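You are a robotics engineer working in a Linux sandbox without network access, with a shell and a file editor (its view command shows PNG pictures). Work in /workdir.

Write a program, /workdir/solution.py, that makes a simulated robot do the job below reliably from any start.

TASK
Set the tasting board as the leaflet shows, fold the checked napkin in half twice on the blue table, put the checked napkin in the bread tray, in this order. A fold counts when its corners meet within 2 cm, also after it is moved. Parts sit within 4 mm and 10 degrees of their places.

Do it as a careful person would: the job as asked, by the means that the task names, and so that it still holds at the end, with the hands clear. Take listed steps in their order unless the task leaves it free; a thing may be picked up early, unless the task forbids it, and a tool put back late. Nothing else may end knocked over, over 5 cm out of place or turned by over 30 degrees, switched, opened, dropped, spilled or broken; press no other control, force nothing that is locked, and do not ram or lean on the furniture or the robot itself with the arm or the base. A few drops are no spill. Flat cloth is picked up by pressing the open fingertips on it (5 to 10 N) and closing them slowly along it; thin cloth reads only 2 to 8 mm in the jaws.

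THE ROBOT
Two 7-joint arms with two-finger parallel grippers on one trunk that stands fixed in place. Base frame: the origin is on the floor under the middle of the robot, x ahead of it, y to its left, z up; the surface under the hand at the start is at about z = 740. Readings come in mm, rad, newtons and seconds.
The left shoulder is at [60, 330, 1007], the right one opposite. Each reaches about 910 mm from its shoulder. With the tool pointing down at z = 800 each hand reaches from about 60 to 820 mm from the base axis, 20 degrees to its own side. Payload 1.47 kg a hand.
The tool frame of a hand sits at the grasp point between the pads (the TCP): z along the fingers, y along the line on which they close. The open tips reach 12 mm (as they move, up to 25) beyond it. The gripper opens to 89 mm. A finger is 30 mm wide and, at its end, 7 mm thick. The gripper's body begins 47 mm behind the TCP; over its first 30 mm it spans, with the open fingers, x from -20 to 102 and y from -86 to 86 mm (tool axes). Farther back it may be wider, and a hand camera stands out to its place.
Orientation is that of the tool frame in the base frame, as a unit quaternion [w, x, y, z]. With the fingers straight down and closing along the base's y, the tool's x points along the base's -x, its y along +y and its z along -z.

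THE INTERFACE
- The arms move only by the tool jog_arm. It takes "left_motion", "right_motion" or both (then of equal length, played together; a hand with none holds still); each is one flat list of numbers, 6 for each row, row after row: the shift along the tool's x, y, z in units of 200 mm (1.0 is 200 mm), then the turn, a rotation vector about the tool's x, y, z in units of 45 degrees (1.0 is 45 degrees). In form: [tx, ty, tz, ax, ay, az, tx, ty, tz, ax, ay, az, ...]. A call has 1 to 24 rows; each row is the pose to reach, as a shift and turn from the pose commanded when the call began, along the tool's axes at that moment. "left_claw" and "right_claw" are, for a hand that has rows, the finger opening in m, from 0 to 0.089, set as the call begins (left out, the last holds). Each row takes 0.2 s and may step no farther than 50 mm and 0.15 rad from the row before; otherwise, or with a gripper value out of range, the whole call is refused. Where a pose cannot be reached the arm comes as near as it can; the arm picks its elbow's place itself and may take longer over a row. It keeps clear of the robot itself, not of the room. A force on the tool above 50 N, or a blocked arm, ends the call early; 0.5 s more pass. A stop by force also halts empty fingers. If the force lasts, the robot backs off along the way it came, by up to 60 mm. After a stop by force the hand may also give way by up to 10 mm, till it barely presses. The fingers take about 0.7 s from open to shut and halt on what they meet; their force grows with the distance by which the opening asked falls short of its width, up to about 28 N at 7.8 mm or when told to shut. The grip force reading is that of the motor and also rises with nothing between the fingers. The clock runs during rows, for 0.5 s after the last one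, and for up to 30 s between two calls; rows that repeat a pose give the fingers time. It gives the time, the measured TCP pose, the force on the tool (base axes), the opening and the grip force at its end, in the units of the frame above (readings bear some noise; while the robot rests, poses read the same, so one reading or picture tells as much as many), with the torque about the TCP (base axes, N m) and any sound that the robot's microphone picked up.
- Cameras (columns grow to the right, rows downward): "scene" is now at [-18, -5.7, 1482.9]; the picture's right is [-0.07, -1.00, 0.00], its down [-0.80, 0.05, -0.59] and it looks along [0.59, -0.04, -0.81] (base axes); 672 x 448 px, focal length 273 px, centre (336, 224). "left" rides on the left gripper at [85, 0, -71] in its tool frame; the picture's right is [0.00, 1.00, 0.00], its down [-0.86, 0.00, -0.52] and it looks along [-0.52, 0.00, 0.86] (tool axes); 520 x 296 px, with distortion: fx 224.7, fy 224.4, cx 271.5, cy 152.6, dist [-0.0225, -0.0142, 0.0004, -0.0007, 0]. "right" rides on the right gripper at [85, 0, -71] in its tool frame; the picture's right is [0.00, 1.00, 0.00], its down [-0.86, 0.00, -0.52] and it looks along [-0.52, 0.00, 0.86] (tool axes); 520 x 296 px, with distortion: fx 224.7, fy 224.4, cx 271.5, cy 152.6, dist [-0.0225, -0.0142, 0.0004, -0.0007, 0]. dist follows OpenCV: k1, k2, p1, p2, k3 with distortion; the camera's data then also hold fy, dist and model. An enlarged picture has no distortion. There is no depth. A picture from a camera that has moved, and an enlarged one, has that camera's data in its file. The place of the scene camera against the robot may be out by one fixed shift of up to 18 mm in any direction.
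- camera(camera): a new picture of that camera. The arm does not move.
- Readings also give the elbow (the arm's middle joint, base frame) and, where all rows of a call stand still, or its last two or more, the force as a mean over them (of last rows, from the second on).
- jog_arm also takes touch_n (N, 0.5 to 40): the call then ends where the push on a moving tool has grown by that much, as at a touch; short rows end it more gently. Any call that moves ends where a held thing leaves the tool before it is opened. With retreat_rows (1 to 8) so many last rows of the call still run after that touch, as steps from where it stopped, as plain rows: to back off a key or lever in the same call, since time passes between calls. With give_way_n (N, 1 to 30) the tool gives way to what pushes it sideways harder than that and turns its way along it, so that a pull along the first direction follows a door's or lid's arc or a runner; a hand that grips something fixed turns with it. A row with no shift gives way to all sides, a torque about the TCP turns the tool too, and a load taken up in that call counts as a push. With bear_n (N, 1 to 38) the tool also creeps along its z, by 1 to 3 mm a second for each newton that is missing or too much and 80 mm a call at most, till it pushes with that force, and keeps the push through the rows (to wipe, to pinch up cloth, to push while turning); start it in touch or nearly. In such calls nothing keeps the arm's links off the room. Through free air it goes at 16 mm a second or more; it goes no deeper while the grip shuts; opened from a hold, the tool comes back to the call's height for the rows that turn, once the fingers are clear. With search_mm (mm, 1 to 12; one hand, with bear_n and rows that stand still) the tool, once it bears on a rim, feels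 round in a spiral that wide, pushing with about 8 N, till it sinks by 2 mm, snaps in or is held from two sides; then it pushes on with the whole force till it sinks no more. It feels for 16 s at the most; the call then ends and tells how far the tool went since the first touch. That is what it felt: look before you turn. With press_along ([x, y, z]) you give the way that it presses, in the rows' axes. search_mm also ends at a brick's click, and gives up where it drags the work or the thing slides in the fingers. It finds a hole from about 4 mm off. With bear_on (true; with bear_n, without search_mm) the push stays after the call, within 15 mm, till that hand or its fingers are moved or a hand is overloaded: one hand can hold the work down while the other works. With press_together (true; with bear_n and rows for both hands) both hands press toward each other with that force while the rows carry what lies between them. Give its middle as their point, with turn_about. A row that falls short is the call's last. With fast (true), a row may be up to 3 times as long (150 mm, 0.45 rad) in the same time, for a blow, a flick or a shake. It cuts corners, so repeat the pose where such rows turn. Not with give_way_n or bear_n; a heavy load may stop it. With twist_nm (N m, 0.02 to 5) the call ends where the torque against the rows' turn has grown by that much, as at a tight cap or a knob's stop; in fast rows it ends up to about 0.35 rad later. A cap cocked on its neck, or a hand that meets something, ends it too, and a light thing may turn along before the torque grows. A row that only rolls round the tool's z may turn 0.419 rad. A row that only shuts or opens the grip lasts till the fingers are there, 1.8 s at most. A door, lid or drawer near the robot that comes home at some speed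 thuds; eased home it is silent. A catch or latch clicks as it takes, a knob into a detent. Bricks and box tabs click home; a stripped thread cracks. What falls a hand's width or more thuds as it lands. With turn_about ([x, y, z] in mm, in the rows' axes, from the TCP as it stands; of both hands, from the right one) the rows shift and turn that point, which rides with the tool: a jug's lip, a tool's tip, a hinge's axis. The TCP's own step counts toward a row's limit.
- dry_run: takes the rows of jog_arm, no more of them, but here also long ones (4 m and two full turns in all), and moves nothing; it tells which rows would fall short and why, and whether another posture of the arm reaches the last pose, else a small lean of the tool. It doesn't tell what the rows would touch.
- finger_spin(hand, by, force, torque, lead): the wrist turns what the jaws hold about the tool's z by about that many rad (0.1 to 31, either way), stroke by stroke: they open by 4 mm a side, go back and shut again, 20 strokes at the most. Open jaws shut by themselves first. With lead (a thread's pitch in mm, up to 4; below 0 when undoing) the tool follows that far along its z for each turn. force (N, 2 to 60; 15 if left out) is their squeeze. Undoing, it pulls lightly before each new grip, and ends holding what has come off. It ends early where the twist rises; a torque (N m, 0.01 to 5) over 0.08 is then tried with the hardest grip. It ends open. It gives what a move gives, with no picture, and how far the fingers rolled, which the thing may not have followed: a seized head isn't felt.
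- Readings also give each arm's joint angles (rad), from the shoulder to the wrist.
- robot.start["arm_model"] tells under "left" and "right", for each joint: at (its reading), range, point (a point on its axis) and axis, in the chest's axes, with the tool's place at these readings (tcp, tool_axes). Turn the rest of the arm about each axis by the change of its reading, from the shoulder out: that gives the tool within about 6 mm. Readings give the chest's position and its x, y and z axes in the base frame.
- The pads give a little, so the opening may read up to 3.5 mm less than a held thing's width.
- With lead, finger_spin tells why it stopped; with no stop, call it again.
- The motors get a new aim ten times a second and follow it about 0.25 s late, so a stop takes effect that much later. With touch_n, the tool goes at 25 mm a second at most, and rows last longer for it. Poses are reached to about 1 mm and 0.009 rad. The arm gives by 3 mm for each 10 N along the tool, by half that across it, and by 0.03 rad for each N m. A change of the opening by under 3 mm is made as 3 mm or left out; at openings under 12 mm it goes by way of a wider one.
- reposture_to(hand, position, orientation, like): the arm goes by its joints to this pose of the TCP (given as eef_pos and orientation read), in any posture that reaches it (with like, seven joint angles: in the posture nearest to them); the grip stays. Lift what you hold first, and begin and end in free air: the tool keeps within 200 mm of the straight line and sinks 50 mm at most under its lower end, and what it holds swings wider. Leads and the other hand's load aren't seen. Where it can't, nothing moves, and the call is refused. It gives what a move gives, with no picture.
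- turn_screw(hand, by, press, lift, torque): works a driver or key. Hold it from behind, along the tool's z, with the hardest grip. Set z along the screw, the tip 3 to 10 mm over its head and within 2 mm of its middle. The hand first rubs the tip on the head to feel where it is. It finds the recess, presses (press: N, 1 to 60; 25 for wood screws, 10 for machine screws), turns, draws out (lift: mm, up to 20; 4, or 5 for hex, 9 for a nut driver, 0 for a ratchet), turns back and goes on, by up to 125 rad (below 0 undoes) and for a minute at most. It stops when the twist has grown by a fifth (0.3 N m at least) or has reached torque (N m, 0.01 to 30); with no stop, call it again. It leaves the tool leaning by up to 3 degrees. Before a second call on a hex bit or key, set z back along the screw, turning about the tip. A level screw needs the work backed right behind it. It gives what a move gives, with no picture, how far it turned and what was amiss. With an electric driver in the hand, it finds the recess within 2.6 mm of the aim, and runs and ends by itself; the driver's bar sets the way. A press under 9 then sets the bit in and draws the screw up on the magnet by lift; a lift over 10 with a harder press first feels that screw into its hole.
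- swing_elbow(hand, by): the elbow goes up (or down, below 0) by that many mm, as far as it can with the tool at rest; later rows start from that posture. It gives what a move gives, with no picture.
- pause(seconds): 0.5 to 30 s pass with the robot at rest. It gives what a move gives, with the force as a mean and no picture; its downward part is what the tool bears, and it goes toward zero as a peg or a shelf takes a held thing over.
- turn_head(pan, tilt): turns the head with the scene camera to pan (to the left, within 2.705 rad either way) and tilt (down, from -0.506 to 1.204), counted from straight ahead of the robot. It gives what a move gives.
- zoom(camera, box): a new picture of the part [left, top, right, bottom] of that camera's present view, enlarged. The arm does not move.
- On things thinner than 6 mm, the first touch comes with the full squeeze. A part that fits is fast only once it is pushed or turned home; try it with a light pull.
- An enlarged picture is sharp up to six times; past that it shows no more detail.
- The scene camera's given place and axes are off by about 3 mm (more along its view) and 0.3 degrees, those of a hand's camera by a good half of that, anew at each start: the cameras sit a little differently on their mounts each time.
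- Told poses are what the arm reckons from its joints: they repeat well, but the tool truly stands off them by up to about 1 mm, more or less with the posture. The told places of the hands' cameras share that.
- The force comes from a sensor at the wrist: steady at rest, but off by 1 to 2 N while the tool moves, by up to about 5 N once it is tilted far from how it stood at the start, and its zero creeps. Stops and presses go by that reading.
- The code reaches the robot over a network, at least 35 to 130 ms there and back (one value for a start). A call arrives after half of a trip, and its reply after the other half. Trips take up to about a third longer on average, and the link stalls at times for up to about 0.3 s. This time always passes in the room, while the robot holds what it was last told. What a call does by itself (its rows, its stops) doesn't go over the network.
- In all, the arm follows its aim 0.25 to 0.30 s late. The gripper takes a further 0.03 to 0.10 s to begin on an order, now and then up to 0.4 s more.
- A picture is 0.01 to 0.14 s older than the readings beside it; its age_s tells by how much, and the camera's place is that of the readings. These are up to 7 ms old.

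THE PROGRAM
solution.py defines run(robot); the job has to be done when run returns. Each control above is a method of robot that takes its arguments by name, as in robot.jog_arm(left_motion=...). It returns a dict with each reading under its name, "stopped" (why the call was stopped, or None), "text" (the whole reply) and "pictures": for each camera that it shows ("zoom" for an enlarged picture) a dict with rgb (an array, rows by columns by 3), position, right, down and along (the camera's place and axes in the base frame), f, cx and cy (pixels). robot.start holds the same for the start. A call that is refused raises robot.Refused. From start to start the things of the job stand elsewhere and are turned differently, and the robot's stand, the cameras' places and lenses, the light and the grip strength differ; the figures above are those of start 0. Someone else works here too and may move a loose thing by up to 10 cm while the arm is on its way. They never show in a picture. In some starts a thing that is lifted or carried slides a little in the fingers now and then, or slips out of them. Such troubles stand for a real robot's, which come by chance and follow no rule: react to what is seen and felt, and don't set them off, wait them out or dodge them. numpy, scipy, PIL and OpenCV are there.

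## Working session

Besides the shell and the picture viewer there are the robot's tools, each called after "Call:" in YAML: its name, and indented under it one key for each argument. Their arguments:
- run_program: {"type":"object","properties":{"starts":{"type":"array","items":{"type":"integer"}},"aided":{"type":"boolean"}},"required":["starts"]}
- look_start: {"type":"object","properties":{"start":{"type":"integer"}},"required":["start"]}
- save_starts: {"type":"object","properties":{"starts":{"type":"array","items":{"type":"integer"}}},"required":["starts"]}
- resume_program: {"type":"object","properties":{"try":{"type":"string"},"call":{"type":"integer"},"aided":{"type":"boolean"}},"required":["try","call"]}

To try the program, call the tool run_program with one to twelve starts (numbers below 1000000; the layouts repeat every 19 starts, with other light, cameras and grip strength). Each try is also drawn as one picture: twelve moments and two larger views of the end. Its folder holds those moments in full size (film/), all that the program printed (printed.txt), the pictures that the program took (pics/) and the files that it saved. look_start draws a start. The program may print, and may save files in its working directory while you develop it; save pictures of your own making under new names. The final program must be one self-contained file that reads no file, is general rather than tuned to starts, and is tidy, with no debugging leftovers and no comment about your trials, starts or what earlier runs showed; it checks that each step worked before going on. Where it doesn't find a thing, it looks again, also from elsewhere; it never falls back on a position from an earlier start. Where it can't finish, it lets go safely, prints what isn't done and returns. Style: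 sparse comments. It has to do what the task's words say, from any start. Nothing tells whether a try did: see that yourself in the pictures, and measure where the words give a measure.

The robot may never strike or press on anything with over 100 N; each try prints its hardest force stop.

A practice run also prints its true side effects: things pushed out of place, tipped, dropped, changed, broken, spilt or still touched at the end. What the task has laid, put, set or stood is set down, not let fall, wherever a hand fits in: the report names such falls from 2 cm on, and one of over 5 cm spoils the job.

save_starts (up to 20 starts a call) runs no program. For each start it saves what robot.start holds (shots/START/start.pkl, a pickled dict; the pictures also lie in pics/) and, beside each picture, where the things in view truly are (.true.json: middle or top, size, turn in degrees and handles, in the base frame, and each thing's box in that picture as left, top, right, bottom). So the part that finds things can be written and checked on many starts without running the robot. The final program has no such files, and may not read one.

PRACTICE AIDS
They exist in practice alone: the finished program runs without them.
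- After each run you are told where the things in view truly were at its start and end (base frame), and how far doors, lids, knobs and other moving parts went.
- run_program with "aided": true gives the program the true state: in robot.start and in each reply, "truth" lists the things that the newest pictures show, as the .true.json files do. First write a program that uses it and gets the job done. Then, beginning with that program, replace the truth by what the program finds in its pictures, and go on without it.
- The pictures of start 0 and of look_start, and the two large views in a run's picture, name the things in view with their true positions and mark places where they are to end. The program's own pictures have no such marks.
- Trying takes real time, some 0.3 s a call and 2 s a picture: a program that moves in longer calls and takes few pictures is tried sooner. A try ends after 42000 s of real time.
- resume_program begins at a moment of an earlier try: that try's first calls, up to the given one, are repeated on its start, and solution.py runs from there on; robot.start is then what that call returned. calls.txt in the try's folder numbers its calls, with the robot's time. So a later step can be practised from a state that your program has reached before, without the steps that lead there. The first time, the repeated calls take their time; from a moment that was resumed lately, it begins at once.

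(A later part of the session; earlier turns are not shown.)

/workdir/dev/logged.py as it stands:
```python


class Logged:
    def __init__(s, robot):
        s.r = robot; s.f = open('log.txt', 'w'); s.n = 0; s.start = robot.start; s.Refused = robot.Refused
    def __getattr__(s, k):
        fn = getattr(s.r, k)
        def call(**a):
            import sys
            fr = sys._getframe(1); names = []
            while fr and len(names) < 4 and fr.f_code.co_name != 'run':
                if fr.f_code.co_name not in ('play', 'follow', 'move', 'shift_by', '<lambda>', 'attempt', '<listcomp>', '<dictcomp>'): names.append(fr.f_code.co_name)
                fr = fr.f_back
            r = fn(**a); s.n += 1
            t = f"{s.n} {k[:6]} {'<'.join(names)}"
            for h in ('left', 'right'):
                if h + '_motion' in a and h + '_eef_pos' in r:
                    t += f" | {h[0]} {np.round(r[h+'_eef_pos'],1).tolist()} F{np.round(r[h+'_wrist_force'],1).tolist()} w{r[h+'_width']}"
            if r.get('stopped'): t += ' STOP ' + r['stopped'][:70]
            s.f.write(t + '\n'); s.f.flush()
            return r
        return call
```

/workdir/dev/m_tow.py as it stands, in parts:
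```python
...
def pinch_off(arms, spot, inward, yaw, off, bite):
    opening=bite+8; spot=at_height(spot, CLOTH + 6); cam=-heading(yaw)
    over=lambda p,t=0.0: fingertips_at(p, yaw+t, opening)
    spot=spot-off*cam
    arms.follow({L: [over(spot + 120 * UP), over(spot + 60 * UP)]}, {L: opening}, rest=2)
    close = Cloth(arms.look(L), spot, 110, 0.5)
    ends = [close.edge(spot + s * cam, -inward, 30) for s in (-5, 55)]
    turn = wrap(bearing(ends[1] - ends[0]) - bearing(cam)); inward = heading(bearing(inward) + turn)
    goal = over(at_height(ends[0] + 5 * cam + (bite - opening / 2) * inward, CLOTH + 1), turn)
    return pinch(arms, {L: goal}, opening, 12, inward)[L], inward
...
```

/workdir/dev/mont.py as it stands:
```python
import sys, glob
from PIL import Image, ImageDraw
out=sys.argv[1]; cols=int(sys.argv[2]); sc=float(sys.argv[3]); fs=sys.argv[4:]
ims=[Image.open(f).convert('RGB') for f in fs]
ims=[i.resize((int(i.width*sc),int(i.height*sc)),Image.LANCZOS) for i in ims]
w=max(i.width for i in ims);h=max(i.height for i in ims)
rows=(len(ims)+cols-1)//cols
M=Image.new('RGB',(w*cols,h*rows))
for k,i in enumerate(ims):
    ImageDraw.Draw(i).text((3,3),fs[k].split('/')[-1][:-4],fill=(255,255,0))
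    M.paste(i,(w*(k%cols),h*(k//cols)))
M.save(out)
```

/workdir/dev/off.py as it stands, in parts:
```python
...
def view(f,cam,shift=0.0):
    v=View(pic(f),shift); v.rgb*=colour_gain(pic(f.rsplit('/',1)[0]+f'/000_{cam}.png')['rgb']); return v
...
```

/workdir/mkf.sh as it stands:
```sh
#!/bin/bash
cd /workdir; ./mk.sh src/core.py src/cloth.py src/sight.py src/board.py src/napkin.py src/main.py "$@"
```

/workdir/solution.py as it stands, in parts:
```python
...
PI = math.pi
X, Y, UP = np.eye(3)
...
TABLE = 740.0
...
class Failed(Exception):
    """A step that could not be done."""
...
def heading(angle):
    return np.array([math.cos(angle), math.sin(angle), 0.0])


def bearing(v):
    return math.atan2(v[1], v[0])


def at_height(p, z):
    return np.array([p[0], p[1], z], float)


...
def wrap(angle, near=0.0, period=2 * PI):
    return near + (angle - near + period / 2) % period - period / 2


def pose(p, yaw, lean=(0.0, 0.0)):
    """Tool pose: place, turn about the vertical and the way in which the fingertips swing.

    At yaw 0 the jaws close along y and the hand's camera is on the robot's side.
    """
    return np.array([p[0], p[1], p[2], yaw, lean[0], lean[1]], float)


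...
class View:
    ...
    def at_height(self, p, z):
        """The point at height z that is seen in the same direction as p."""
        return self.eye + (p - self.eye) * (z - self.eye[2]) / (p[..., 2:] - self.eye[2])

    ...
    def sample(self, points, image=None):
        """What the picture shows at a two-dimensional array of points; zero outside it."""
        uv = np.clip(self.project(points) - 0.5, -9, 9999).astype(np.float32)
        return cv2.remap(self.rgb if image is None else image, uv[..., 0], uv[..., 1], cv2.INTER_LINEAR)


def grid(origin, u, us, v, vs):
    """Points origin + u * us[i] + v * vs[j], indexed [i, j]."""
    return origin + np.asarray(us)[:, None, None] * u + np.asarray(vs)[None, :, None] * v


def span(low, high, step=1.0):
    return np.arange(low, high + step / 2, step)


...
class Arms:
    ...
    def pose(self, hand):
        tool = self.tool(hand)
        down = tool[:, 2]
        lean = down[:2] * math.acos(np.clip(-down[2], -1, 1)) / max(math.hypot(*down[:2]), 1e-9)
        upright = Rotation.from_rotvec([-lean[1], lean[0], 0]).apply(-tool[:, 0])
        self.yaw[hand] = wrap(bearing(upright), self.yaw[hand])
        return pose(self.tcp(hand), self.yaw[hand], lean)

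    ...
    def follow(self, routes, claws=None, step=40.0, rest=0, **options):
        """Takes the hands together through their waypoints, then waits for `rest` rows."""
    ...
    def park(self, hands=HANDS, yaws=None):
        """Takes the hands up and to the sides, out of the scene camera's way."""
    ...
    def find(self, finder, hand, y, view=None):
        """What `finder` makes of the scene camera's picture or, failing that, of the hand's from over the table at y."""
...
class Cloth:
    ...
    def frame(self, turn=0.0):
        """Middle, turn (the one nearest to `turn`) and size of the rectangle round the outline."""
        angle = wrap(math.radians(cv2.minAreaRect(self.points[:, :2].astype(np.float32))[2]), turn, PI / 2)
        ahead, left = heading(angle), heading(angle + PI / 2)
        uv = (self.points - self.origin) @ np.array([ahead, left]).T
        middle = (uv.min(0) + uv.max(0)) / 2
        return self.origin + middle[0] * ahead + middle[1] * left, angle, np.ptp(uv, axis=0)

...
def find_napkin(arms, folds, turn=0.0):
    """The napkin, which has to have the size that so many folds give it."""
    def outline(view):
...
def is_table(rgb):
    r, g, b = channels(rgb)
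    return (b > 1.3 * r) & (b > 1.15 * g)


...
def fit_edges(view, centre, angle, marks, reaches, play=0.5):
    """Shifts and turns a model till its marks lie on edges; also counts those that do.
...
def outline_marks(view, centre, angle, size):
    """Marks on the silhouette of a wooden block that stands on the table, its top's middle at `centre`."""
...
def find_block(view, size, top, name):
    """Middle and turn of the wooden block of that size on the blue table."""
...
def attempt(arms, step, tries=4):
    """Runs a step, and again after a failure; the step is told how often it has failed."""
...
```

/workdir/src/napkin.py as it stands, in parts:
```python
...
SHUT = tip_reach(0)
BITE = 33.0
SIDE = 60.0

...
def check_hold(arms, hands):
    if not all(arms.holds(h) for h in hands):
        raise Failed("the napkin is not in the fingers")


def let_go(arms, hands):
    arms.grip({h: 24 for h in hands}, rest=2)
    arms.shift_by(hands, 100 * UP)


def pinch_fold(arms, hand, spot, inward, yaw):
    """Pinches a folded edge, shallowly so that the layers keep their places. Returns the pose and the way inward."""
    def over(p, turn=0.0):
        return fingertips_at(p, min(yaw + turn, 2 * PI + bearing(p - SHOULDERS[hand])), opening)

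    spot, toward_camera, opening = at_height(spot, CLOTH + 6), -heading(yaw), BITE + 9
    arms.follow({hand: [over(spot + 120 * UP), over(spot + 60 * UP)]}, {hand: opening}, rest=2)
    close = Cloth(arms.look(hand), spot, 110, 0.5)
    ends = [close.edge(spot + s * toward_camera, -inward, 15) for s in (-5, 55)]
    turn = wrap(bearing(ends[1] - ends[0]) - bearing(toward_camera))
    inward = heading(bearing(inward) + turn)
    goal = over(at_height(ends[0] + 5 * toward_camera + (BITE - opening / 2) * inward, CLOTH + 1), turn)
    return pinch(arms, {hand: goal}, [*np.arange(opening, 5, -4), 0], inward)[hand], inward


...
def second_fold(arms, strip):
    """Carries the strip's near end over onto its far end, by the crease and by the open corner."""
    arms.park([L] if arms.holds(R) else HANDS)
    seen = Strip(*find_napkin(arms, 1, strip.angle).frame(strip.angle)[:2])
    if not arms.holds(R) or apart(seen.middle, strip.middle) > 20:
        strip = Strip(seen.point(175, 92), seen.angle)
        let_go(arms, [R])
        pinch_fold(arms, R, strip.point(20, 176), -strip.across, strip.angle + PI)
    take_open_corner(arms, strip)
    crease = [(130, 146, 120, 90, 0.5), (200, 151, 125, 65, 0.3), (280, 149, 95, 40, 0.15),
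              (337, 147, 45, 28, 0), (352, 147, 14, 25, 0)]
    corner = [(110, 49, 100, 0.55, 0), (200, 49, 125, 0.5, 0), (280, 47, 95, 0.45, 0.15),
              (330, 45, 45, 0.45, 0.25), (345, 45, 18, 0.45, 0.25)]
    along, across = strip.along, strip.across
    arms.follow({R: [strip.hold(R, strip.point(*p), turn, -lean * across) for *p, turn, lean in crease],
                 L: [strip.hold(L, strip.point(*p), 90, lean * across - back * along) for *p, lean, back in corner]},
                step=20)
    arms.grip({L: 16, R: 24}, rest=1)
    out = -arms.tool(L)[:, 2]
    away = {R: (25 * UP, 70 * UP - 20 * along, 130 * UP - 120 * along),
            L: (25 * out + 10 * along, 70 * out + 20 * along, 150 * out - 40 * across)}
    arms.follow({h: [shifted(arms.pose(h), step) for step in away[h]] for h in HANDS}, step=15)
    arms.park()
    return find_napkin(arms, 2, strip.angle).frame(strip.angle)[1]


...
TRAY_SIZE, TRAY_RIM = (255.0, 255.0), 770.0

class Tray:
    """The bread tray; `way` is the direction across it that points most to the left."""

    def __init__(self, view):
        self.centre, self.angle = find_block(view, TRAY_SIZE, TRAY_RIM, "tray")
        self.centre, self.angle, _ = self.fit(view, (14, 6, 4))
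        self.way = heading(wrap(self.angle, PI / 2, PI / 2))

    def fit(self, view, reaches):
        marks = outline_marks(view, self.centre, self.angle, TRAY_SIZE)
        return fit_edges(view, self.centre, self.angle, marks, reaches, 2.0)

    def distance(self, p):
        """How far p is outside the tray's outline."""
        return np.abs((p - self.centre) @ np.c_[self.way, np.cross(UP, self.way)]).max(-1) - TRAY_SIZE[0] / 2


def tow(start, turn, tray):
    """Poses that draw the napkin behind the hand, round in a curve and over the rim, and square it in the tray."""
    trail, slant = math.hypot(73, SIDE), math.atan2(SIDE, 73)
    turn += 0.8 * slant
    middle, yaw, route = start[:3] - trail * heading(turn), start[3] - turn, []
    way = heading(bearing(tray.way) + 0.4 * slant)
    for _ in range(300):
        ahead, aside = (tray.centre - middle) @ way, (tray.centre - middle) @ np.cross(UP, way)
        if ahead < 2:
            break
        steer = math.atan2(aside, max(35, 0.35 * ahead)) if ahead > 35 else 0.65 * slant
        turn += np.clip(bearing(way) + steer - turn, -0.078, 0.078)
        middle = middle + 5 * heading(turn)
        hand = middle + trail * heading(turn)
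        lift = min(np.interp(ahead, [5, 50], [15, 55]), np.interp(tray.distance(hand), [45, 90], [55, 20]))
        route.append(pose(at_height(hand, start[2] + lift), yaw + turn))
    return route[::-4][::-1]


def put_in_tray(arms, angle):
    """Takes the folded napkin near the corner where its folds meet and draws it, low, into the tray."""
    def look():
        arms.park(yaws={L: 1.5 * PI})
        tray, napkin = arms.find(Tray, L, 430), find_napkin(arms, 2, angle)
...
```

Call:
run_program:
  starts: [3,12,13,2,9,17,5,16]
  aided: true

```text
start 3: the program ran to its end; ended at 145 s after 96 calls; force stops 0; side effects: none; picture: runs/102_start3/film.png
truly, at the start (base frame, mm): beer tasting board middle [560.0, -363.0, 751.0], turned 84.0 degrees; tasting glass middle [421.0, -231.0, 784.0], turned -117.0 degrees; wheat beer card middle [320.0, -408.0, 770.0], turned -90.0 degrees; tasting glass middle [411.0, -433.0, 784.0], turned 49.0 degrees; pale beer card middle [320.0, -276.0, 770.0], turned -90.0 degrees; tasting glass middle [495.0, -581.0, 784.0], turned -148.0 degrees; amber beer card middle [320.0, -474.0, 770.0], turned -90.0 degrees; tasting glass middle [243.0, -188.0, 784.0], turned 128.0 degrees; hoppy beer card middle [320.0, -342.0, 770.0], turned -90.0 degrees; checked napkin middle [515.0, -3.0, 740.0], its own corners [[330.0, 184.0, 741.0], [331.0, -179.0, 741.0], [691.0, -184.0, 741.0], [690.0, 179.0, 741.0]], 100% lying open; blue table top [595.0, -30.0, 740.0], turned -90.0 degrees; bread tray top [434.0, 385.0, 745.0], turned -77.0 degrees; bread tray middle [434.0, 385.0, 755.0], turned -77.0 degrees; leaflet middle [802.0, -252.0, 873.0], turned -92.0 degrees
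truly, at the end (base frame, mm): beer tasting board middle [560.0, -363.0, 751.0], turned 84.0 degrees; tasting glass middle [421.0, -231.0, 784.0], turned -117.0 degrees; wheat beer card middle [320.0, -408.0, 770.0], turned -90.0 degrees; tasting glass middle [411.0, -433.0, 784.0], turned 49.0 degrees; pale beer card middle [320.0, -276.0, 770.0], turned -90.0 degrees; tasting glass middle [495.0, -581.0, 784.0], turned -148.0 degrees; amber beer card middle [320.0, -474.0, 770.0], turned -90.0 degrees; tasting glass middle [243.0, -188.0, 784.0], turned 128.0 degrees; hoppy beer card middle [320.0, -342.0, 770.0], turned -90.0 degrees; checked napkin middle [419.0, 391.0, 749.0], its own corners [[526.0, 322.0, 747.0], [520.0, 328.0, 748.0], [523.0, 334.0, 753.0], [523.0, 329.0, 746.0]], 26% lying open; blue table top [595.0, -30.0, 740.0], turned -90.0 degrees; bread tray top [434.0, 385.0, 745.0], turned -77.0 degrees; bread tray middle [434.0, 385.0, 755.0], turned -77.0 degrees; domed lid middle [480.0, 835.0, 748.0], turned -90.0 degrees; strawberry tiramisu cup middle [480.0, 925.0, 770.0], turned -50.0 degrees; domed lid middle [570.0, 835.0, 748.0], turned -90.0 degrees
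SIDE 40
2.5 2.2 [520.   0.] 2.5 2.2 FOLD [7,3,11][-1,-7,-4] = 12 
10.4  [7,4,11][-3,-8,-5] = 13 2.9  [4,0,10][-1,-5,-5] = 12 TRAY [0,-5,7][3,-1,-2] = 14 turn -1 out -16 [-5. 18.]

start 12: the program ran to its end; ended at 138 s after 94 calls; force stops 0; side effects: none; picture: runs/102_start12/film.png
truly, at the start (base frame, mm): beer tasting board middle [602.0, -334.0, 751.0], turned 88.0 degrees; tasting glass middle [427.0, -155.0, 784.0], turned 2.0 degrees; wheat beer card middle [320.0, -308.0, 770.0], turned -90.0 degrees; tasting glass middle [471.0, -327.0, 784.0], turned 115.0 degrees; pale beer card middle [320.0, -176.0, 770.0], turned -90.0 degrees; tasting glass middle [422.0, -235.0, 784.0], turned -71.0 degrees; amber beer card middle [320.0, -374.0, 770.0], turned -90.0 degrees; tasting glass middle [437.0, -491.0, 784.0], turned 147.0 degrees; hoppy beer card middle [320.0, -242.0, 770.0], turned -90.0 degrees; checked napkin middle [449.0, 94.0, 740.0], its own corners [[266.0, 283.0, 741.0], [263.0, -79.0, 741.0], [623.0, -89.0, 741.0], [626.0, 274.0, 741.0]], 100% lying open; blue table top [595.0, 70.0, 740.0], turned -90.0 degrees; bread tray top [488.0, 428.0, 745.0], turned -92.0 degrees
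truly, at the end (base frame, mm): beer tasting board middle [602.0, -334.0, 751.0], turned 88.0 degrees; tasting glass middle [435.0, -162.0, 784.0], turned 4.0 degrees; wheat beer card middle [320.0, -308.0, 770.0], turned -90.0 degrees; tasting glass middle [471.0, -327.0, 784.0], turned 115.0 degrees; pale beer card middle [320.0, -176.0, 770.0], turned -90.0 degrees; tasting glass middle [422.0, -235.0, 784.0], turned -71.0 degrees; amber beer card middle [320.0, -374.0, 770.0], turned -90.0 degrees; tasting glass middle [437.0, -491.0, 784.0], turned 147.0 degrees; hoppy beer card middle [320.0, -242.0, 770.0], turned -90.0 degrees; checked napkin middle [485.0, 446.0, 748.0], its own corners [[575.0, 353.0, 747.0], [575.0, 362.0, 748.0], [573.0, 370.0, 752.0], [576.0, 367.0, 746.0]], 27% lying open; blue table top [595.0, 70.0, 740.0], turned -90.0 degrees; bread tray top [488.0, 428.0, 745.0], turned -92.0 degrees; bread tray middle [488.0, 428.0, 755.0], turned -92.0 degrees
SIDE 58
2.0 2.4 [440.  50.] 2.0 2.4 FOLD [5,3,12][-7,-10,-4] = 12 
2.8  [6,3,12][-7,-8,-4] = 13 2.8  [4,-2,10][-7,-7,-7] = 13 TRAY [5,-3,14][1,3,1] = 18 turn 2 out -6 [-4. 22.]

start 13: the program ran to its end; ended at 140 s after 95 calls; force stops 0; side effects: none; picture: runs/102_start13/film.png
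truly, at the start (base frame, mm): beer tasting board middle [720.0, -357.0, 751.0], turned 90.0 degrees; tasting glass middle [601.0, -241.0, 784.0], turned 94.0 degrees; wheat beer card middle [420.0, -308.0, 770.0], turned -90.0 degrees; tasting glass middle [556.0, -419.0, 784.0], turned 150.0 degrees; pale beer card middle [420.0, -175.0, 770.0], turned -90.0 degrees; tasting glass middle [369.0, -139.0, 784.0], turned 109.0 degrees; amber beer card middle [420.0, -374.0, 770.0], turned -90.0 degrees; tasting glass middle [541.0, -335.0, 784.0], turned 166.0 degrees; hoppy beer card middle [420.0, -242.0, 770.0], turned -90.0 degrees; checked napkin middle [585.0, 50.0, 740.0], its own corners [[402.0, 240.0, 741.0], [399.0, -123.0, 741.0], [759.0, -133.0, 741.0], [762.0, 230.0, 741.0]], 100% lying open; blue table top [695.0, 70.0, 740.0], turned -90.0 degrees; bread tray top [612.0, 435.0, 745.0], turned -103.0 degrees
truly, at the end (base frame, mm): beer tasting board middle [720.0, -357.0, 751.0], turned 90.0 degrees; tasting glass middle [601.0, -241.0, 784.0], turned 94.0 degrees; wheat beer card middle [420.0, -308.0, 770.0], turned -90.0 degrees; tasting glass middle [556.0, -419.0, 784.0], turned 150.0 degrees; pale beer card middle [420.0, -175.0, 770.0], turned -90.0 degrees; tasting glass middle [369.0, -139.0, 784.0], turned 109.0 degrees; amber beer card middle [420.0, -374.0, 770.0], turned -90.0 degrees; tasting glass middle [541.0, -335.0, 784.0], turned 166.0 degrees; hoppy beer card middle [420.0, -242.0, 770.0], turned -90.0 degrees; checked napkin middle [611.0, 444.0, 748.0], its own corners [[671.0, 332.0, 747.0], [674.0, 340.0, 748.0], [676.0, 349.0, 756.0], [672.0, 341.0, 746.0]], 26% lying open; blue table top [695.0, 70.0, 740.0], turned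 -90.0 degrees; bread tray top [612.0, 435.0, 745.0], turned -103.0 degrees; bread tray middle [612.0, 435.0, 755.0], turned -103.0 degrees
SIDE 40
2.0 2.3 [535.  50.] 2.0 2.3 FOLD [4,-1,11][-8,-11,-5] = 17 
2.7  [4,-1,11][-10,-12,-6] = 17 2.7  [2,-5,10][-8,-7,-8] = 17 TRAY [0,-9,9][-2,-2,-2] = 20 turn -3 out -18 [-2. 15.]

start 2: the program ran to its end; ended at 180 s after 111 calls; force stops 0; side effects: none; picture: runs/102_start2/film.png
truly, at the start (base frame, mm): beer tasting board middle [658.0, -468.0, 751.0], turned -83.0 degrees; tasting glass middle [503.0, -350.0, 784.0], turned -160.0 degrees; wheat beer card middle [370.0, -458.0, 770.0], turned -90.0 degrees; tasting glass middle [437.0, -478.0, 784.0], turned 7.0 degrees; pale beer card middle [370.0, -326.0, 770.0], turned -90.0 degrees; tasting glass middle [297.0, -544.0, 784.0], turned 68.0 degrees; amber beer card middle [370.0, -524.0, 770.0], turned -90.0 degrees; tasting glass middle [490.0, -584.0, 784.0], turned -143.0 degrees; hoppy beer card middle [370.0, -392.0, 770.0], turned -90.0 degrees; checked napkin middle [557.0, -44.0, 740.0], its own corners [[376.0, 147.0, 741.0], [369.0, -215.0, 741.0], [729.0, -229.0, 741.0], [735.0, 134.0, 742.0]], 100% lying open; blue table top [645.0, -80.0, 740.0], turned -90.0 degrees; bread tray top [636.0, 301.0, 745.0], turned -116.0 degrees
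truly, at the end (base frame, mm): beer tasting board middle [658.0, -468.0, 751.0], turned -83.0 degrees; tasting glass middle [503.0, -350.0, 784.0], turned -160.0 degrees; wheat beer card middle [370.0, -458.0, 770.0], turned -90.0 degrees; tasting glass middle [437.0, -478.0, 784.0], turned 7.0 degrees; pale beer card middle [370.0, -326.0, 770.0], turned -90.0 degrees; tasting glass middle [297.0, -544.0, 784.0], turned 68.0 degrees; amber beer card middle [370.0, -524.0, 770.0], turned -90.0 degrees; tasting glass middle [490.0, -584.0, 784.0], turned -143.0 degrees; hoppy beer card middle [370.0, -392.0, 770.0], turned -90.0 degrees; checked napkin middle [502.0, 86.0, 744.0], its own corners [[475.0, -37.0, 742.0], [478.0, -33.0, 743.0], [485.0, -33.0, 748.0], [482.0, -25.0, 741.0]], 26% lying open; blue table top [645.0, -80.0, 740.0], turned -90.0 degrees; bread tray top [636.0, 301.0, 745.0], turned -116.0 degrees; bread tray middle [636.0, 301.0, 755.0], turned -116.0 degrees
SIDE 40
2.2 2.2 [490. -55.] 2.5 2.2 FOLD [6,1,12][-3,-10,-6] = 13 
2.9  [6,2,11][-4,-8,-7] = 13 2.9  [6,-1,10][-3,-6,-7] = 13 the tray is not where it was; trying again
the napkin's edge is not where it was; trying again
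the napkin's edge is not where it was; trying again
FAILED the napkin's edge is not where it was

start 9: the program ran to its end; ended at 140 s after 94 calls; force stops 0; side effects: none; picture: runs/102_start9/film.png
truly, at the start (base frame, mm): beer tasting board middle [585.0, -340.0, 751.0], turned 85.0 degrees; tasting glass middle [462.0, -175.0, 784.0], turned 168.0 degrees; wheat beer card middle [270.0, -308.0, 770.0], turned -90.0 degrees; tasting glass middle [337.0, -490.0, 784.0], turned -4.0 degrees; pale beer card middle [270.0, -176.0, 770.0], turned -90.0 degrees; tasting glass middle [335.0, -360.0, 784.0], turned 42.0 degrees; amber beer card middle [270.0, -374.0, 770.0], turned -90.0 degrees; tasting glass middle [440.0, -444.0, 784.0], turned 89.0 degrees; hoppy beer card middle [270.0, -242.0, 770.0], turned -90.0 degrees; checked napkin middle [441.0, 81.0, 740.0], its own corners [[286.0, 294.0, 741.0], [233.0, -65.0, 741.0], [588.0, -124.0, 741.0], [641.0, 235.0, 741.0]], 100% lying open; blue table top [545.0, 70.0, 740.0], turned -90.0 degrees; bread tray top [476.0, 452.0, 745.0], turned -82.0 degrees; leaflet middle [770.0, -222.0, 873.0], turned -89.0 degrees
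truly, at the end (base frame, mm): beer tasting board middle [585.0, -340.0, 751.0], turned 85.0 degrees; tasting glass middle [467.0, -179.0, 784.0], turned 170.0 degrees; wheat beer card middle [270.0, -308.0, 770.0], turned -90.0 degrees; tasting glass middle [337.0, -490.0, 784.0], turned -4.0 degrees; pale beer card middle [270.0, -176.0, 770.0], turned -90.0 degrees; tasting glass middle [335.0, -360.0, 784.0], turned 42.0 degrees; amber beer card middle [270.0, -374.0, 770.0], turned -90.0 degrees; tasting glass middle [440.0, -444.0, 784.0], turned 89.0 degrees; hoppy beer card middle [270.0, -242.0, 770.0], turned -90.0 degrees; checked napkin middle [469.0, 459.0, 748.0], its own corners [[569.0, 377.0, 747.0], [560.0, 378.0, 748.0], [560.0, 386.0, 752.0], [570.0, 389.0, 746.0]], 27% lying open; blue table top [545.0, 70.0, 740.0], turned -90.0 degrees; bread tray top [476.0, 452.0, 745.0], turned -82.0 degrees; bread tray middle [476.0, 452.0, 755.0], turned -82.0 degrees
SIDE 58
2.2 1.9 [470.  30.] 1.9 1.9 FOLD [10,8,13][-3,-9,-3] = 14 
3.0  [11,8,13][2,-1,-4] = 14 3.0  [12,7,12][3,0,-6] = 14 TRAY [10,2,12][11,10,2] = 15 turn -2 out -20 [-9. 12.]

start 17: the program ran to its end; ended at 138 s after 95 calls; force stops 0; side effects: none; picture: runs/102_start17/film.png
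truly, at the start (base frame, mm): beer tasting board middle [696.0, -337.0, 751.0], turned 71.0 degrees; tasting glass middle [493.0, -179.0, 784.0], turned -18.0 degrees; wheat beer card middle [420.0, -358.0, 770.0], turned -90.0 degrees; tasting glass middle [534.0, -323.0, 784.0], turned -154.0 degrees; pale beer card middle [420.0, -225.0, 770.0], turned -90.0 degrees; tasting glass middle [474.0, -523.0, 784.0], turned 129.0 degrees; amber beer card middle [420.0, -424.0, 770.0], turned -90.0 degrees; tasting glass middle [352.0, -210.0, 784.0], turned -144.0 degrees; hoppy beer card middle [420.0, -292.0, 770.0], turned -90.0 degrees; checked napkin middle [563.0, 62.0, 740.0], its own corners [[379.0, 250.0, 741.0], [378.0, -112.0, 741.0], [738.0, -120.0, 741.0], [739.0, 243.0, 741.0]], 100% lying open; blue table top [695.0, 20.0, 740.0], turned -90.0 degrees; bread tray top [591.0, 406.0, 745.0], turned -87.0 degrees
truly, at the end (base frame, mm): beer tasting board middle [696.0, -337.0, 751.0], turned 71.0 degrees; tasting glass middle [472.0, -229.0, 784.0], turned -19.0 degrees; wheat beer card middle [420.0, -358.0, 770.0], turned -90.0 degrees; tasting glass middle [534.0, -323.0, 784.0], turned -154.0 degrees; pale beer card middle [420.0, -225.0, 770.0], turned -90.0 degrees; tasting glass middle [474.0, -523.0, 784.0], turned 129.0 degrees; amber beer card middle [420.0, -424.0, 770.0], turned -90.0 degrees; tasting glass middle [352.0, -210.0, 784.0], turned -144.0 degrees; hoppy beer card middle [420.0, -292.0, 770.0], turned -90.0 degrees; checked napkin middle [583.0, 412.0, 748.0], its own corners [[668.0, 318.0, 747.0], [660.0, 319.0, 748.0], [663.0, 326.0, 751.0], [668.0, 329.0, 746.0]], 26% lying open; blue table top [695.0, 20.0, 740.0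], turned -90.0 degrees; bread tray top [591.0, 406.0, 745.0], turned -87.0 degrees; bread tray middle [591.0, 406.0, 755.0], turned -87.0 degrees
SIDE 40
2.0 2.0 [535.  35.] 2.4 2.0 FOLD [11,9,12][4,-1,-4] = 12 
2.7  [12,9,12][4,0,-5] = 12 2.7  [12,7,11][3,-2,-5] = 12 TRAY [11,3,11][7,5,-1] = 13 turn -8 out -17 [-8. 16.]

start 5: the program ran to its end; ended at 141 s after 94 calls; force stops 0; side effects: none; picture: runs/102_start5/film.png
truly, at the start (base frame, mm): beer tasting board middle [687.0, -382.0, 751.0], turned -92.0 degrees; tasting glass middle [538.0, -322.0, 784.0], turned -2.0 degrees; wheat beer card middle [370.0, -408.0, 770.0], turned -90.0 degrees; tasting glass middle [393.0, -593.0, 784.0], turned -136.0 degrees; pale beer card middle [370.0, -276.0, 770.0], turned -90.0 degrees; tasting glass middle [430.0, -224.0, 784.0], turned 31.0 degrees; amber beer card middle [370.0, -474.0, 770.0], turned -90.0 degrees; tasting glass middle [450.0, -400.0, 784.0], turned -139.0 degrees; hoppy beer card middle [370.0, -342.0, 770.0], turned -90.0 degrees; checked napkin middle [525.0, -5.0, 740.0], its own corners [[341.0, 184.0, 741.0], [339.0, -179.0, 741.0], [700.0, -188.0, 741.0], [701.0, 176.0, 741.0]], 100% lying open; blue table top [645.0, -30.0, 740.0], turned -90.0 degrees; bread tray top [602.0, 342.0, 745.0], turned -102.0 degrees
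truly, at the end (base frame, mm): beer tasting board middle [687.0, -382.0, 751.0], turned -92.0 degrees; tasting glass middle [538.0, -322.0, 784.0], turned -2.0 degrees; wheat beer card middle [370.0, -408.0, 770.0], turned -90.0 degrees; tasting glass middle [393.0, -593.0, 784.0], turned -136.0 degrees; pale beer card middle [370.0, -276.0, 770.0], turned -90.0 degrees; tasting glass middle [437.0, -240.0, 784.0], turned 18.0 degrees; amber beer card middle [370.0, -474.0, 770.0], turned -90.0 degrees; tasting glass middle [450.0, -400.0, 784.0], turned -139.0 degrees; hoppy beer card middle [370.0, -342.0, 770.0], turned -90.0 degrees; checked napkin middle [589.0, 355.0, 748.0], its own corners [[654.0, 244.0, 746.0], [657.0, 253.0, 747.0], [658.0, 262.0, 753.0], [659.0, 258.0, 746.0]], 27% lying open; blue table top [645.0, -30.0, 740.0], turned -90.0 degrees; bread tray top [602.0, 342.0, 745.0], turned -102.0 degrees; domed lid middle [530.0, 835.0, 748.0], turned -90.0 degrees
SIDE 58
2.6 2.6 [490. -10.] 1.9 2.6 FOLD [4,1,12][-6,-9,-3] = 15 
2.9  [5,2,13][-7,-8,-3] = 14 2.9  [3,-2,12][-6,-8,-5] = 16 TRAY [5,-4,15][1,2,2] = 20 turn 0 out -10 [-4. 21.]

start 16: the program ran to its end; ended at 141 s after 101 calls; force stops 0; side effects: none; picture: runs/102_start16/film.png
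truly, at the start (base frame, mm): beer tasting board middle [588.0, -335.0, 751.0], turned -88.0 degrees; tasting glass middle [470.0, -224.0, 784.0], turned -151.0 degrees; wheat beer card middle [370.0, -358.0, 770.0], turned -90.0 degrees; tasting glass middle [288.0, -329.0, 784.0], turned 54.0 degrees; pale beer card middle [370.0, -225.0, 770.0], turned -90.0 degrees; tasting glass middle [470.0, -486.0, 784.0], turned 116.0 degrees; amber beer card middle [370.0, -424.0, 770.0], turned -90.0 degrees; tasting glass middle [383.0, -516.0, 784.0], turned 156.0 degrees; hoppy beer card middle [370.0, -292.0, 770.0], turned -90.0 degrees; checked napkin middle [517.0, 52.0, 740.0], its own corners [[343.0, 249.0, 741.0], [323.0, -113.0, 741.0], [682.0, -139.0, 741.0], [702.0, 224.0, 741.0]], 100% lying open; blue table top [645.0, 20.0, 740.0], turned -90.0 degrees; bread tray top [602.0, 439.0, 745.0], turned -107.0 degrees
truly, at the end (base frame, mm): beer tasting board middle [588.0, -335.0, 751.0], turned -88.0 degrees; tasting glass middle [473.0, -228.0, 784.0], turned -152.0 degrees; wheat beer card middle [370.0, -358.0, 770.0], turned -90.0 degrees; tasting glass middle [288.0, -329.0, 784.0], turned 54.0 degrees; pale beer card middle [370.0, -225.0, 770.0], turned -90.0 degrees; tasting glass middle [470.0, -486.0, 784.0], turned 116.0 degrees; amber beer card middle [370.0, -424.0, 770.0], turned -90.0 degrees; tasting glass middle [383.0, -516.0, 784.0], turned 156.0 degrees; hoppy beer card middle [370.0, -292.0, 770.0], turned -90.0 degrees; checked napkin middle [611.0, 455.0, 749.0], its own corners [[696.0, 358.0, 747.0], [685.0, 361.0, 748.0], [687.0, 366.0, 750.0], [696.0, 366.0, 746.0]], 26% lying open; blue table top [645.0, 20.0, 740.0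], turned -90.0 degrees; bread tray top [602.0, 439.0, 745.0], turned -107.0 degrees; bread tray middle [602.0, 439.0, 755.0], turned -107.0 degrees; domed lid middle [530.0, 885.0, 748.0], turned -90.0 degrees
SIDE 58
2.0 2.0 [495.   0.] 2.4 2.0 FOLD [9,5,11][2,-6,-5] = 12 
2.8  [8,4,9][1,-4,-6] = 11 2.8  [10,6,10][2,-1,-8] = 12 the napkin does not lie in the tray; trying again
TRAY [6,1,8][10,9,-1] = 12 turn 10 out 0 [ 9. 20.]
```

```bash
cd /workdir; tail -32 runs/102_start2/log.txt | cut -c1-140 | head -22; python3 dev/mont.py pics/m.png 2 0.9 $(ls runs/102_start2/pics/*left.png | tail -1) $(ls runs/102_start2/pics/*zoom.png | tail -1)
```

```text
80 camera look<check_hold<carry<put_in_tray
81 camera truth<corners<spread<check_hold
82 camera look<carry<put_in_tray
83 jog_ar make_safe<put_in_tray | l [527.1, 151.8, 767.8] F[0.6, -0.3, 1.6] w2.9 STOP stopped in row 2 (left hand): the force on the tool ch
84 jog_ar grip<make_safe<put_in_tray | l [527.2, 151.8, 768.2] F[1.0, 0.0, 1.5] w16.9
85 jog_ar make_safe<put_in_tray | l [526.3, 152.2, 913.6] F[0.7, -0.1, -0.3] w16.9
86 jog_ar make_safe<put_in_tray | r [259.4, -599.9, 959.5] F[0.2, 0.0, 0.1] w24.5
87 jog_ar park<look<carry<put_in_tray | l [261.2, 601.2, 959.6] F[0.6, -0.2, 0.3] w16.9 | r [260.4, -600.2, 959.7] F[0.2, 0.0, 0.3] w24.5
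88 repost park<look<carry<put_in_tray
89 camera look<find<look<carry
90 camera look<find<find_napkin<look
91 zoom look<outline<find<find_napkin
92 jog_ar pinch_fold<carry<put_in_tray | l [562.6, 173.7, 834.0] F[0.2, -0.1, 0.4] w42.1
93 camera look<pinch_fold<carry<put_in_tray
94 jog_ar make_safe<put_in_tray | l [562.3, 173.6, 915.2] F[0.3, -0.2, 0.2] w42.1
95 jog_ar make_safe<put_in_tray | r [260.2, -600.3, 959.7] F[0.5, -0.1, 0.2] w24.5
96 jog_ar park<look<carry<put_in_tray | l [260.9, 601.6, 958.6] F[0.5, -0.1, 0.6] w42.1 | r [259.5, -599.7, 960.0] F[0.2, -0.2, 0.3] w24.5
97 camera look<find<look<carry
98 camera look<find<find_napkin<look
99 zoom look<outline<find<find_napkin
100 jog_ar pinch_fold<carry<put_in_tray | l [564.1, 173.2, 832.2] F[0.6, 0.0, 0.5] w42.1
101 camera look<pinch_fold<carry<put_in_tray
```

View /workdir/pics/m.png

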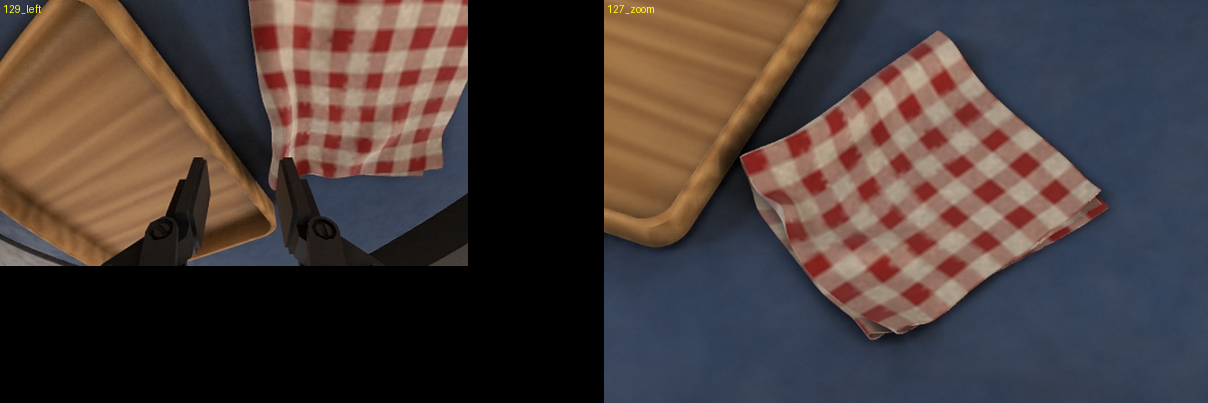

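```bash
cd /workdir && python3 dev/mont.py pics/m.png 4 0.5 $(for s in 3 12 13 9 17 5 16; do ls runs/102_start$s/pics/*zoom.png | tail -1; done)
```

```text
(no output)
```

View /workdir/pics/m.png

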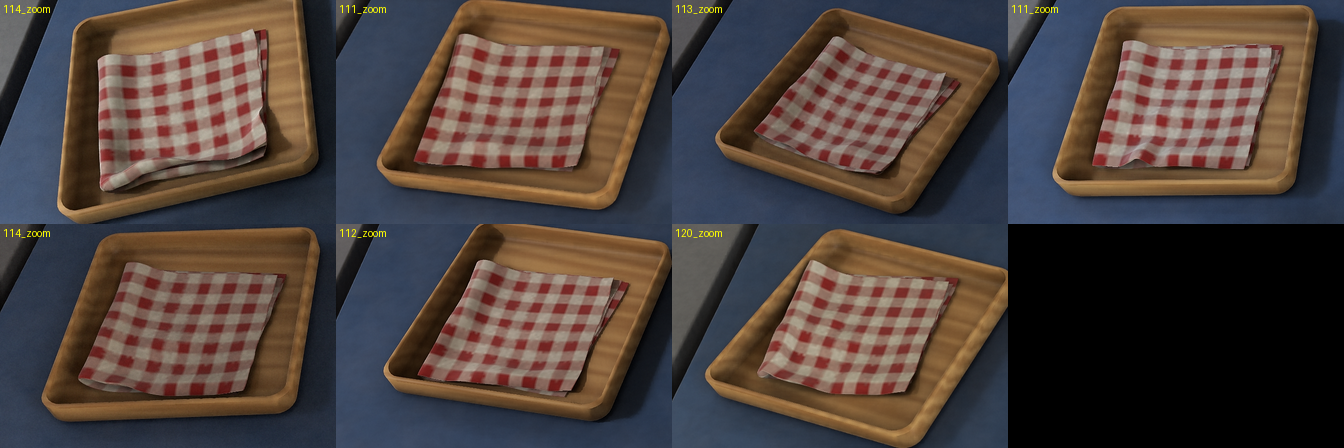

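```bash
cd /workdir && python3 - <<'EOF'
s=open('src/napkin.py').read()
s=s.replace("BITE = 33.0\nSIDE = 60.0","BITE, OFF_MIDDLE = 33.0, 35.0")
s=s.replace("(280, 149, 95, 40, 0.15),\n              (337, 147, 45, 28, 0), (352, 147, 14, 25, 0)]","(280, 150, 95, 40, 0.15),\n              (337, 149, 45, 28, 0), (352, 149, 14, 25, 0)]")
s=s.replace("(280, 47, 95, 0.45, 0.15),\n              (330, 45, 45, 0.45, 0.25), (345, 45, 18, 0.45, 0.25)]","(280, 48, 95, 0.45, 0.15),\n              (332, 47, 45, 0.45, 0.25), (347, 47, 18, 0.45, 0.25)]")
s=s.replace("-inward, 15) for s in (-5, 55)","-inward, 30) for s in (-5, 55)")
a=s.index('class Tray:')
s=s[:a]+'''class Tray:
    """The bread tray; `way` is the direction across it that points most to the left."""

    def __init__(self, view):
        centre, angle = find_block(view, TRAY_SIZE, TRAY_RIM, "tray")
        marks = outline_marks(view, centre, angle, TRAY_SIZE)
        self.centre, angle, _ = fit_edges(view, centre, angle, marks, (14, 6, 4), 2.0)
        self.way = heading(wrap(angle, PI / 2, PI / 2))
        self.side = np.cross(UP, self.way)

    def distance(self, p):
        """How far p is outside the tray's outline."""
        return np.abs((p - self.centre) @ np.c_[self.way, self.side]).max(-1) - TRAY_SIZE[0] / 2

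    def has_moved(self, view):
        ground = grid(at_height(self.centre, TABLE), self.way, span(-110, 110, 5), self.side, span(-110, 110, 5))
        return is_table(view.sample(ground)).mean() > 0.06


def tow(start, outward, tray):
    """Poses that draw the napkin behind the hand, round in a curve and over the rim, and square it in the tray.

    `outward` is the bearing that its held edge faces; held off the middle, it trails at a slant.
    """
    trail, slant = math.hypot(73, OFF_MIDDLE), math.atan2(OFF_MIDDLE, 73)
    turn, way = outward + 0.8 * slant, heading(bearing(tray.way) + 0.4 * slant)
    middle, yaw, route = start[:3] - trail * heading(turn), start[3] - turn, []
    for _ in range(300):
        rest = tray.centre - 10 * way - middle
        ahead, aside = rest @ way, rest @ np.cross(UP, way)
        if ahead < 2:
            break
        steer = math.atan2(aside, max(35, 0.35 * ahead)) if ahead > 35 else 0.65 * slant
        turn += np.clip(bearing(way) + steer - turn, -0.078, 0.078)
        middle = middle + 5 * heading(turn)
        hand = middle + trail * heading(turn)
        lift = min(np.interp(ahead, [5, 50], [15, 50]), np.interp(tray.distance(hand), [45, 90], [50, 20]))
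        route.append(pose(at_height(hand, start[2] + lift), yaw + turn))
    return route[::-4][::-1]


def put_in_tray(arms, angle):
    """Takes the folded napkin by its second fold and draws it, low, into the tray."""
    def look():
        arms.park(yaws={L: 1.5 * PI})
        tray, napkin = arms.find(Tray, L, 430), find_napkin(arms, 2, angle)
        return tray, napkin, np.mean(tray.distance(napkin.points) < 0) > 0.95

    def carry(_):
        nonlocal angle
        tray, napkin, done = look()
        if done:
            return
        middle, angle, size = napkin.frame(angle)
        spot = middle - heading(angle) * size[0] / 2 + heading(angle - PI / 2) * OFF_MIDDLE
        base, inward = pinch_fold(arms, L, spot, heading(angle), angle + 1.5 * PI)
        route = tow(base, bearing(inward) + PI, tray)
        rim = max(1, int(np.argmax([tray.distance(P[:3]) < 75 for P in route])))
        try:
            arms.follow({L: route[:rim]}, step=20)
            check_hold(arms, [L])
            if tray.has_moved(arms.look("scene")):
                raise Failed("the tray is not where it was")
            arms.follow({L: route[rim - 1:]}, step=20)
        finally:
            angle += arms.pose(L)[3] - base[3]
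        let_go(arms, [L])
        if not look()[2]:
            raise Failed("the napkin does not lie in the tray")

    attempt(arms, carry)
'''
open('src/napkin.py','w').write(s)
EOF
./mkf.sh; python3 -m py_compile solution.py && echo ok; cat mk.sh; cat > dev/m_log.py <<'EOF'


_run=run
def run(robot): _run(Logged(robot))
EOF
./mkf.sh dev/logged.py dev/m_log.py; tail -5 solution.py
```

```text
ok
#!/bin/bash
cd /workdir; cat "$@" > solution.py; rm -f /tmp/variant_*; python3 -m py_compile solution.py
        return call


_run=run
def run(robot): _run(Logged(robot))
```

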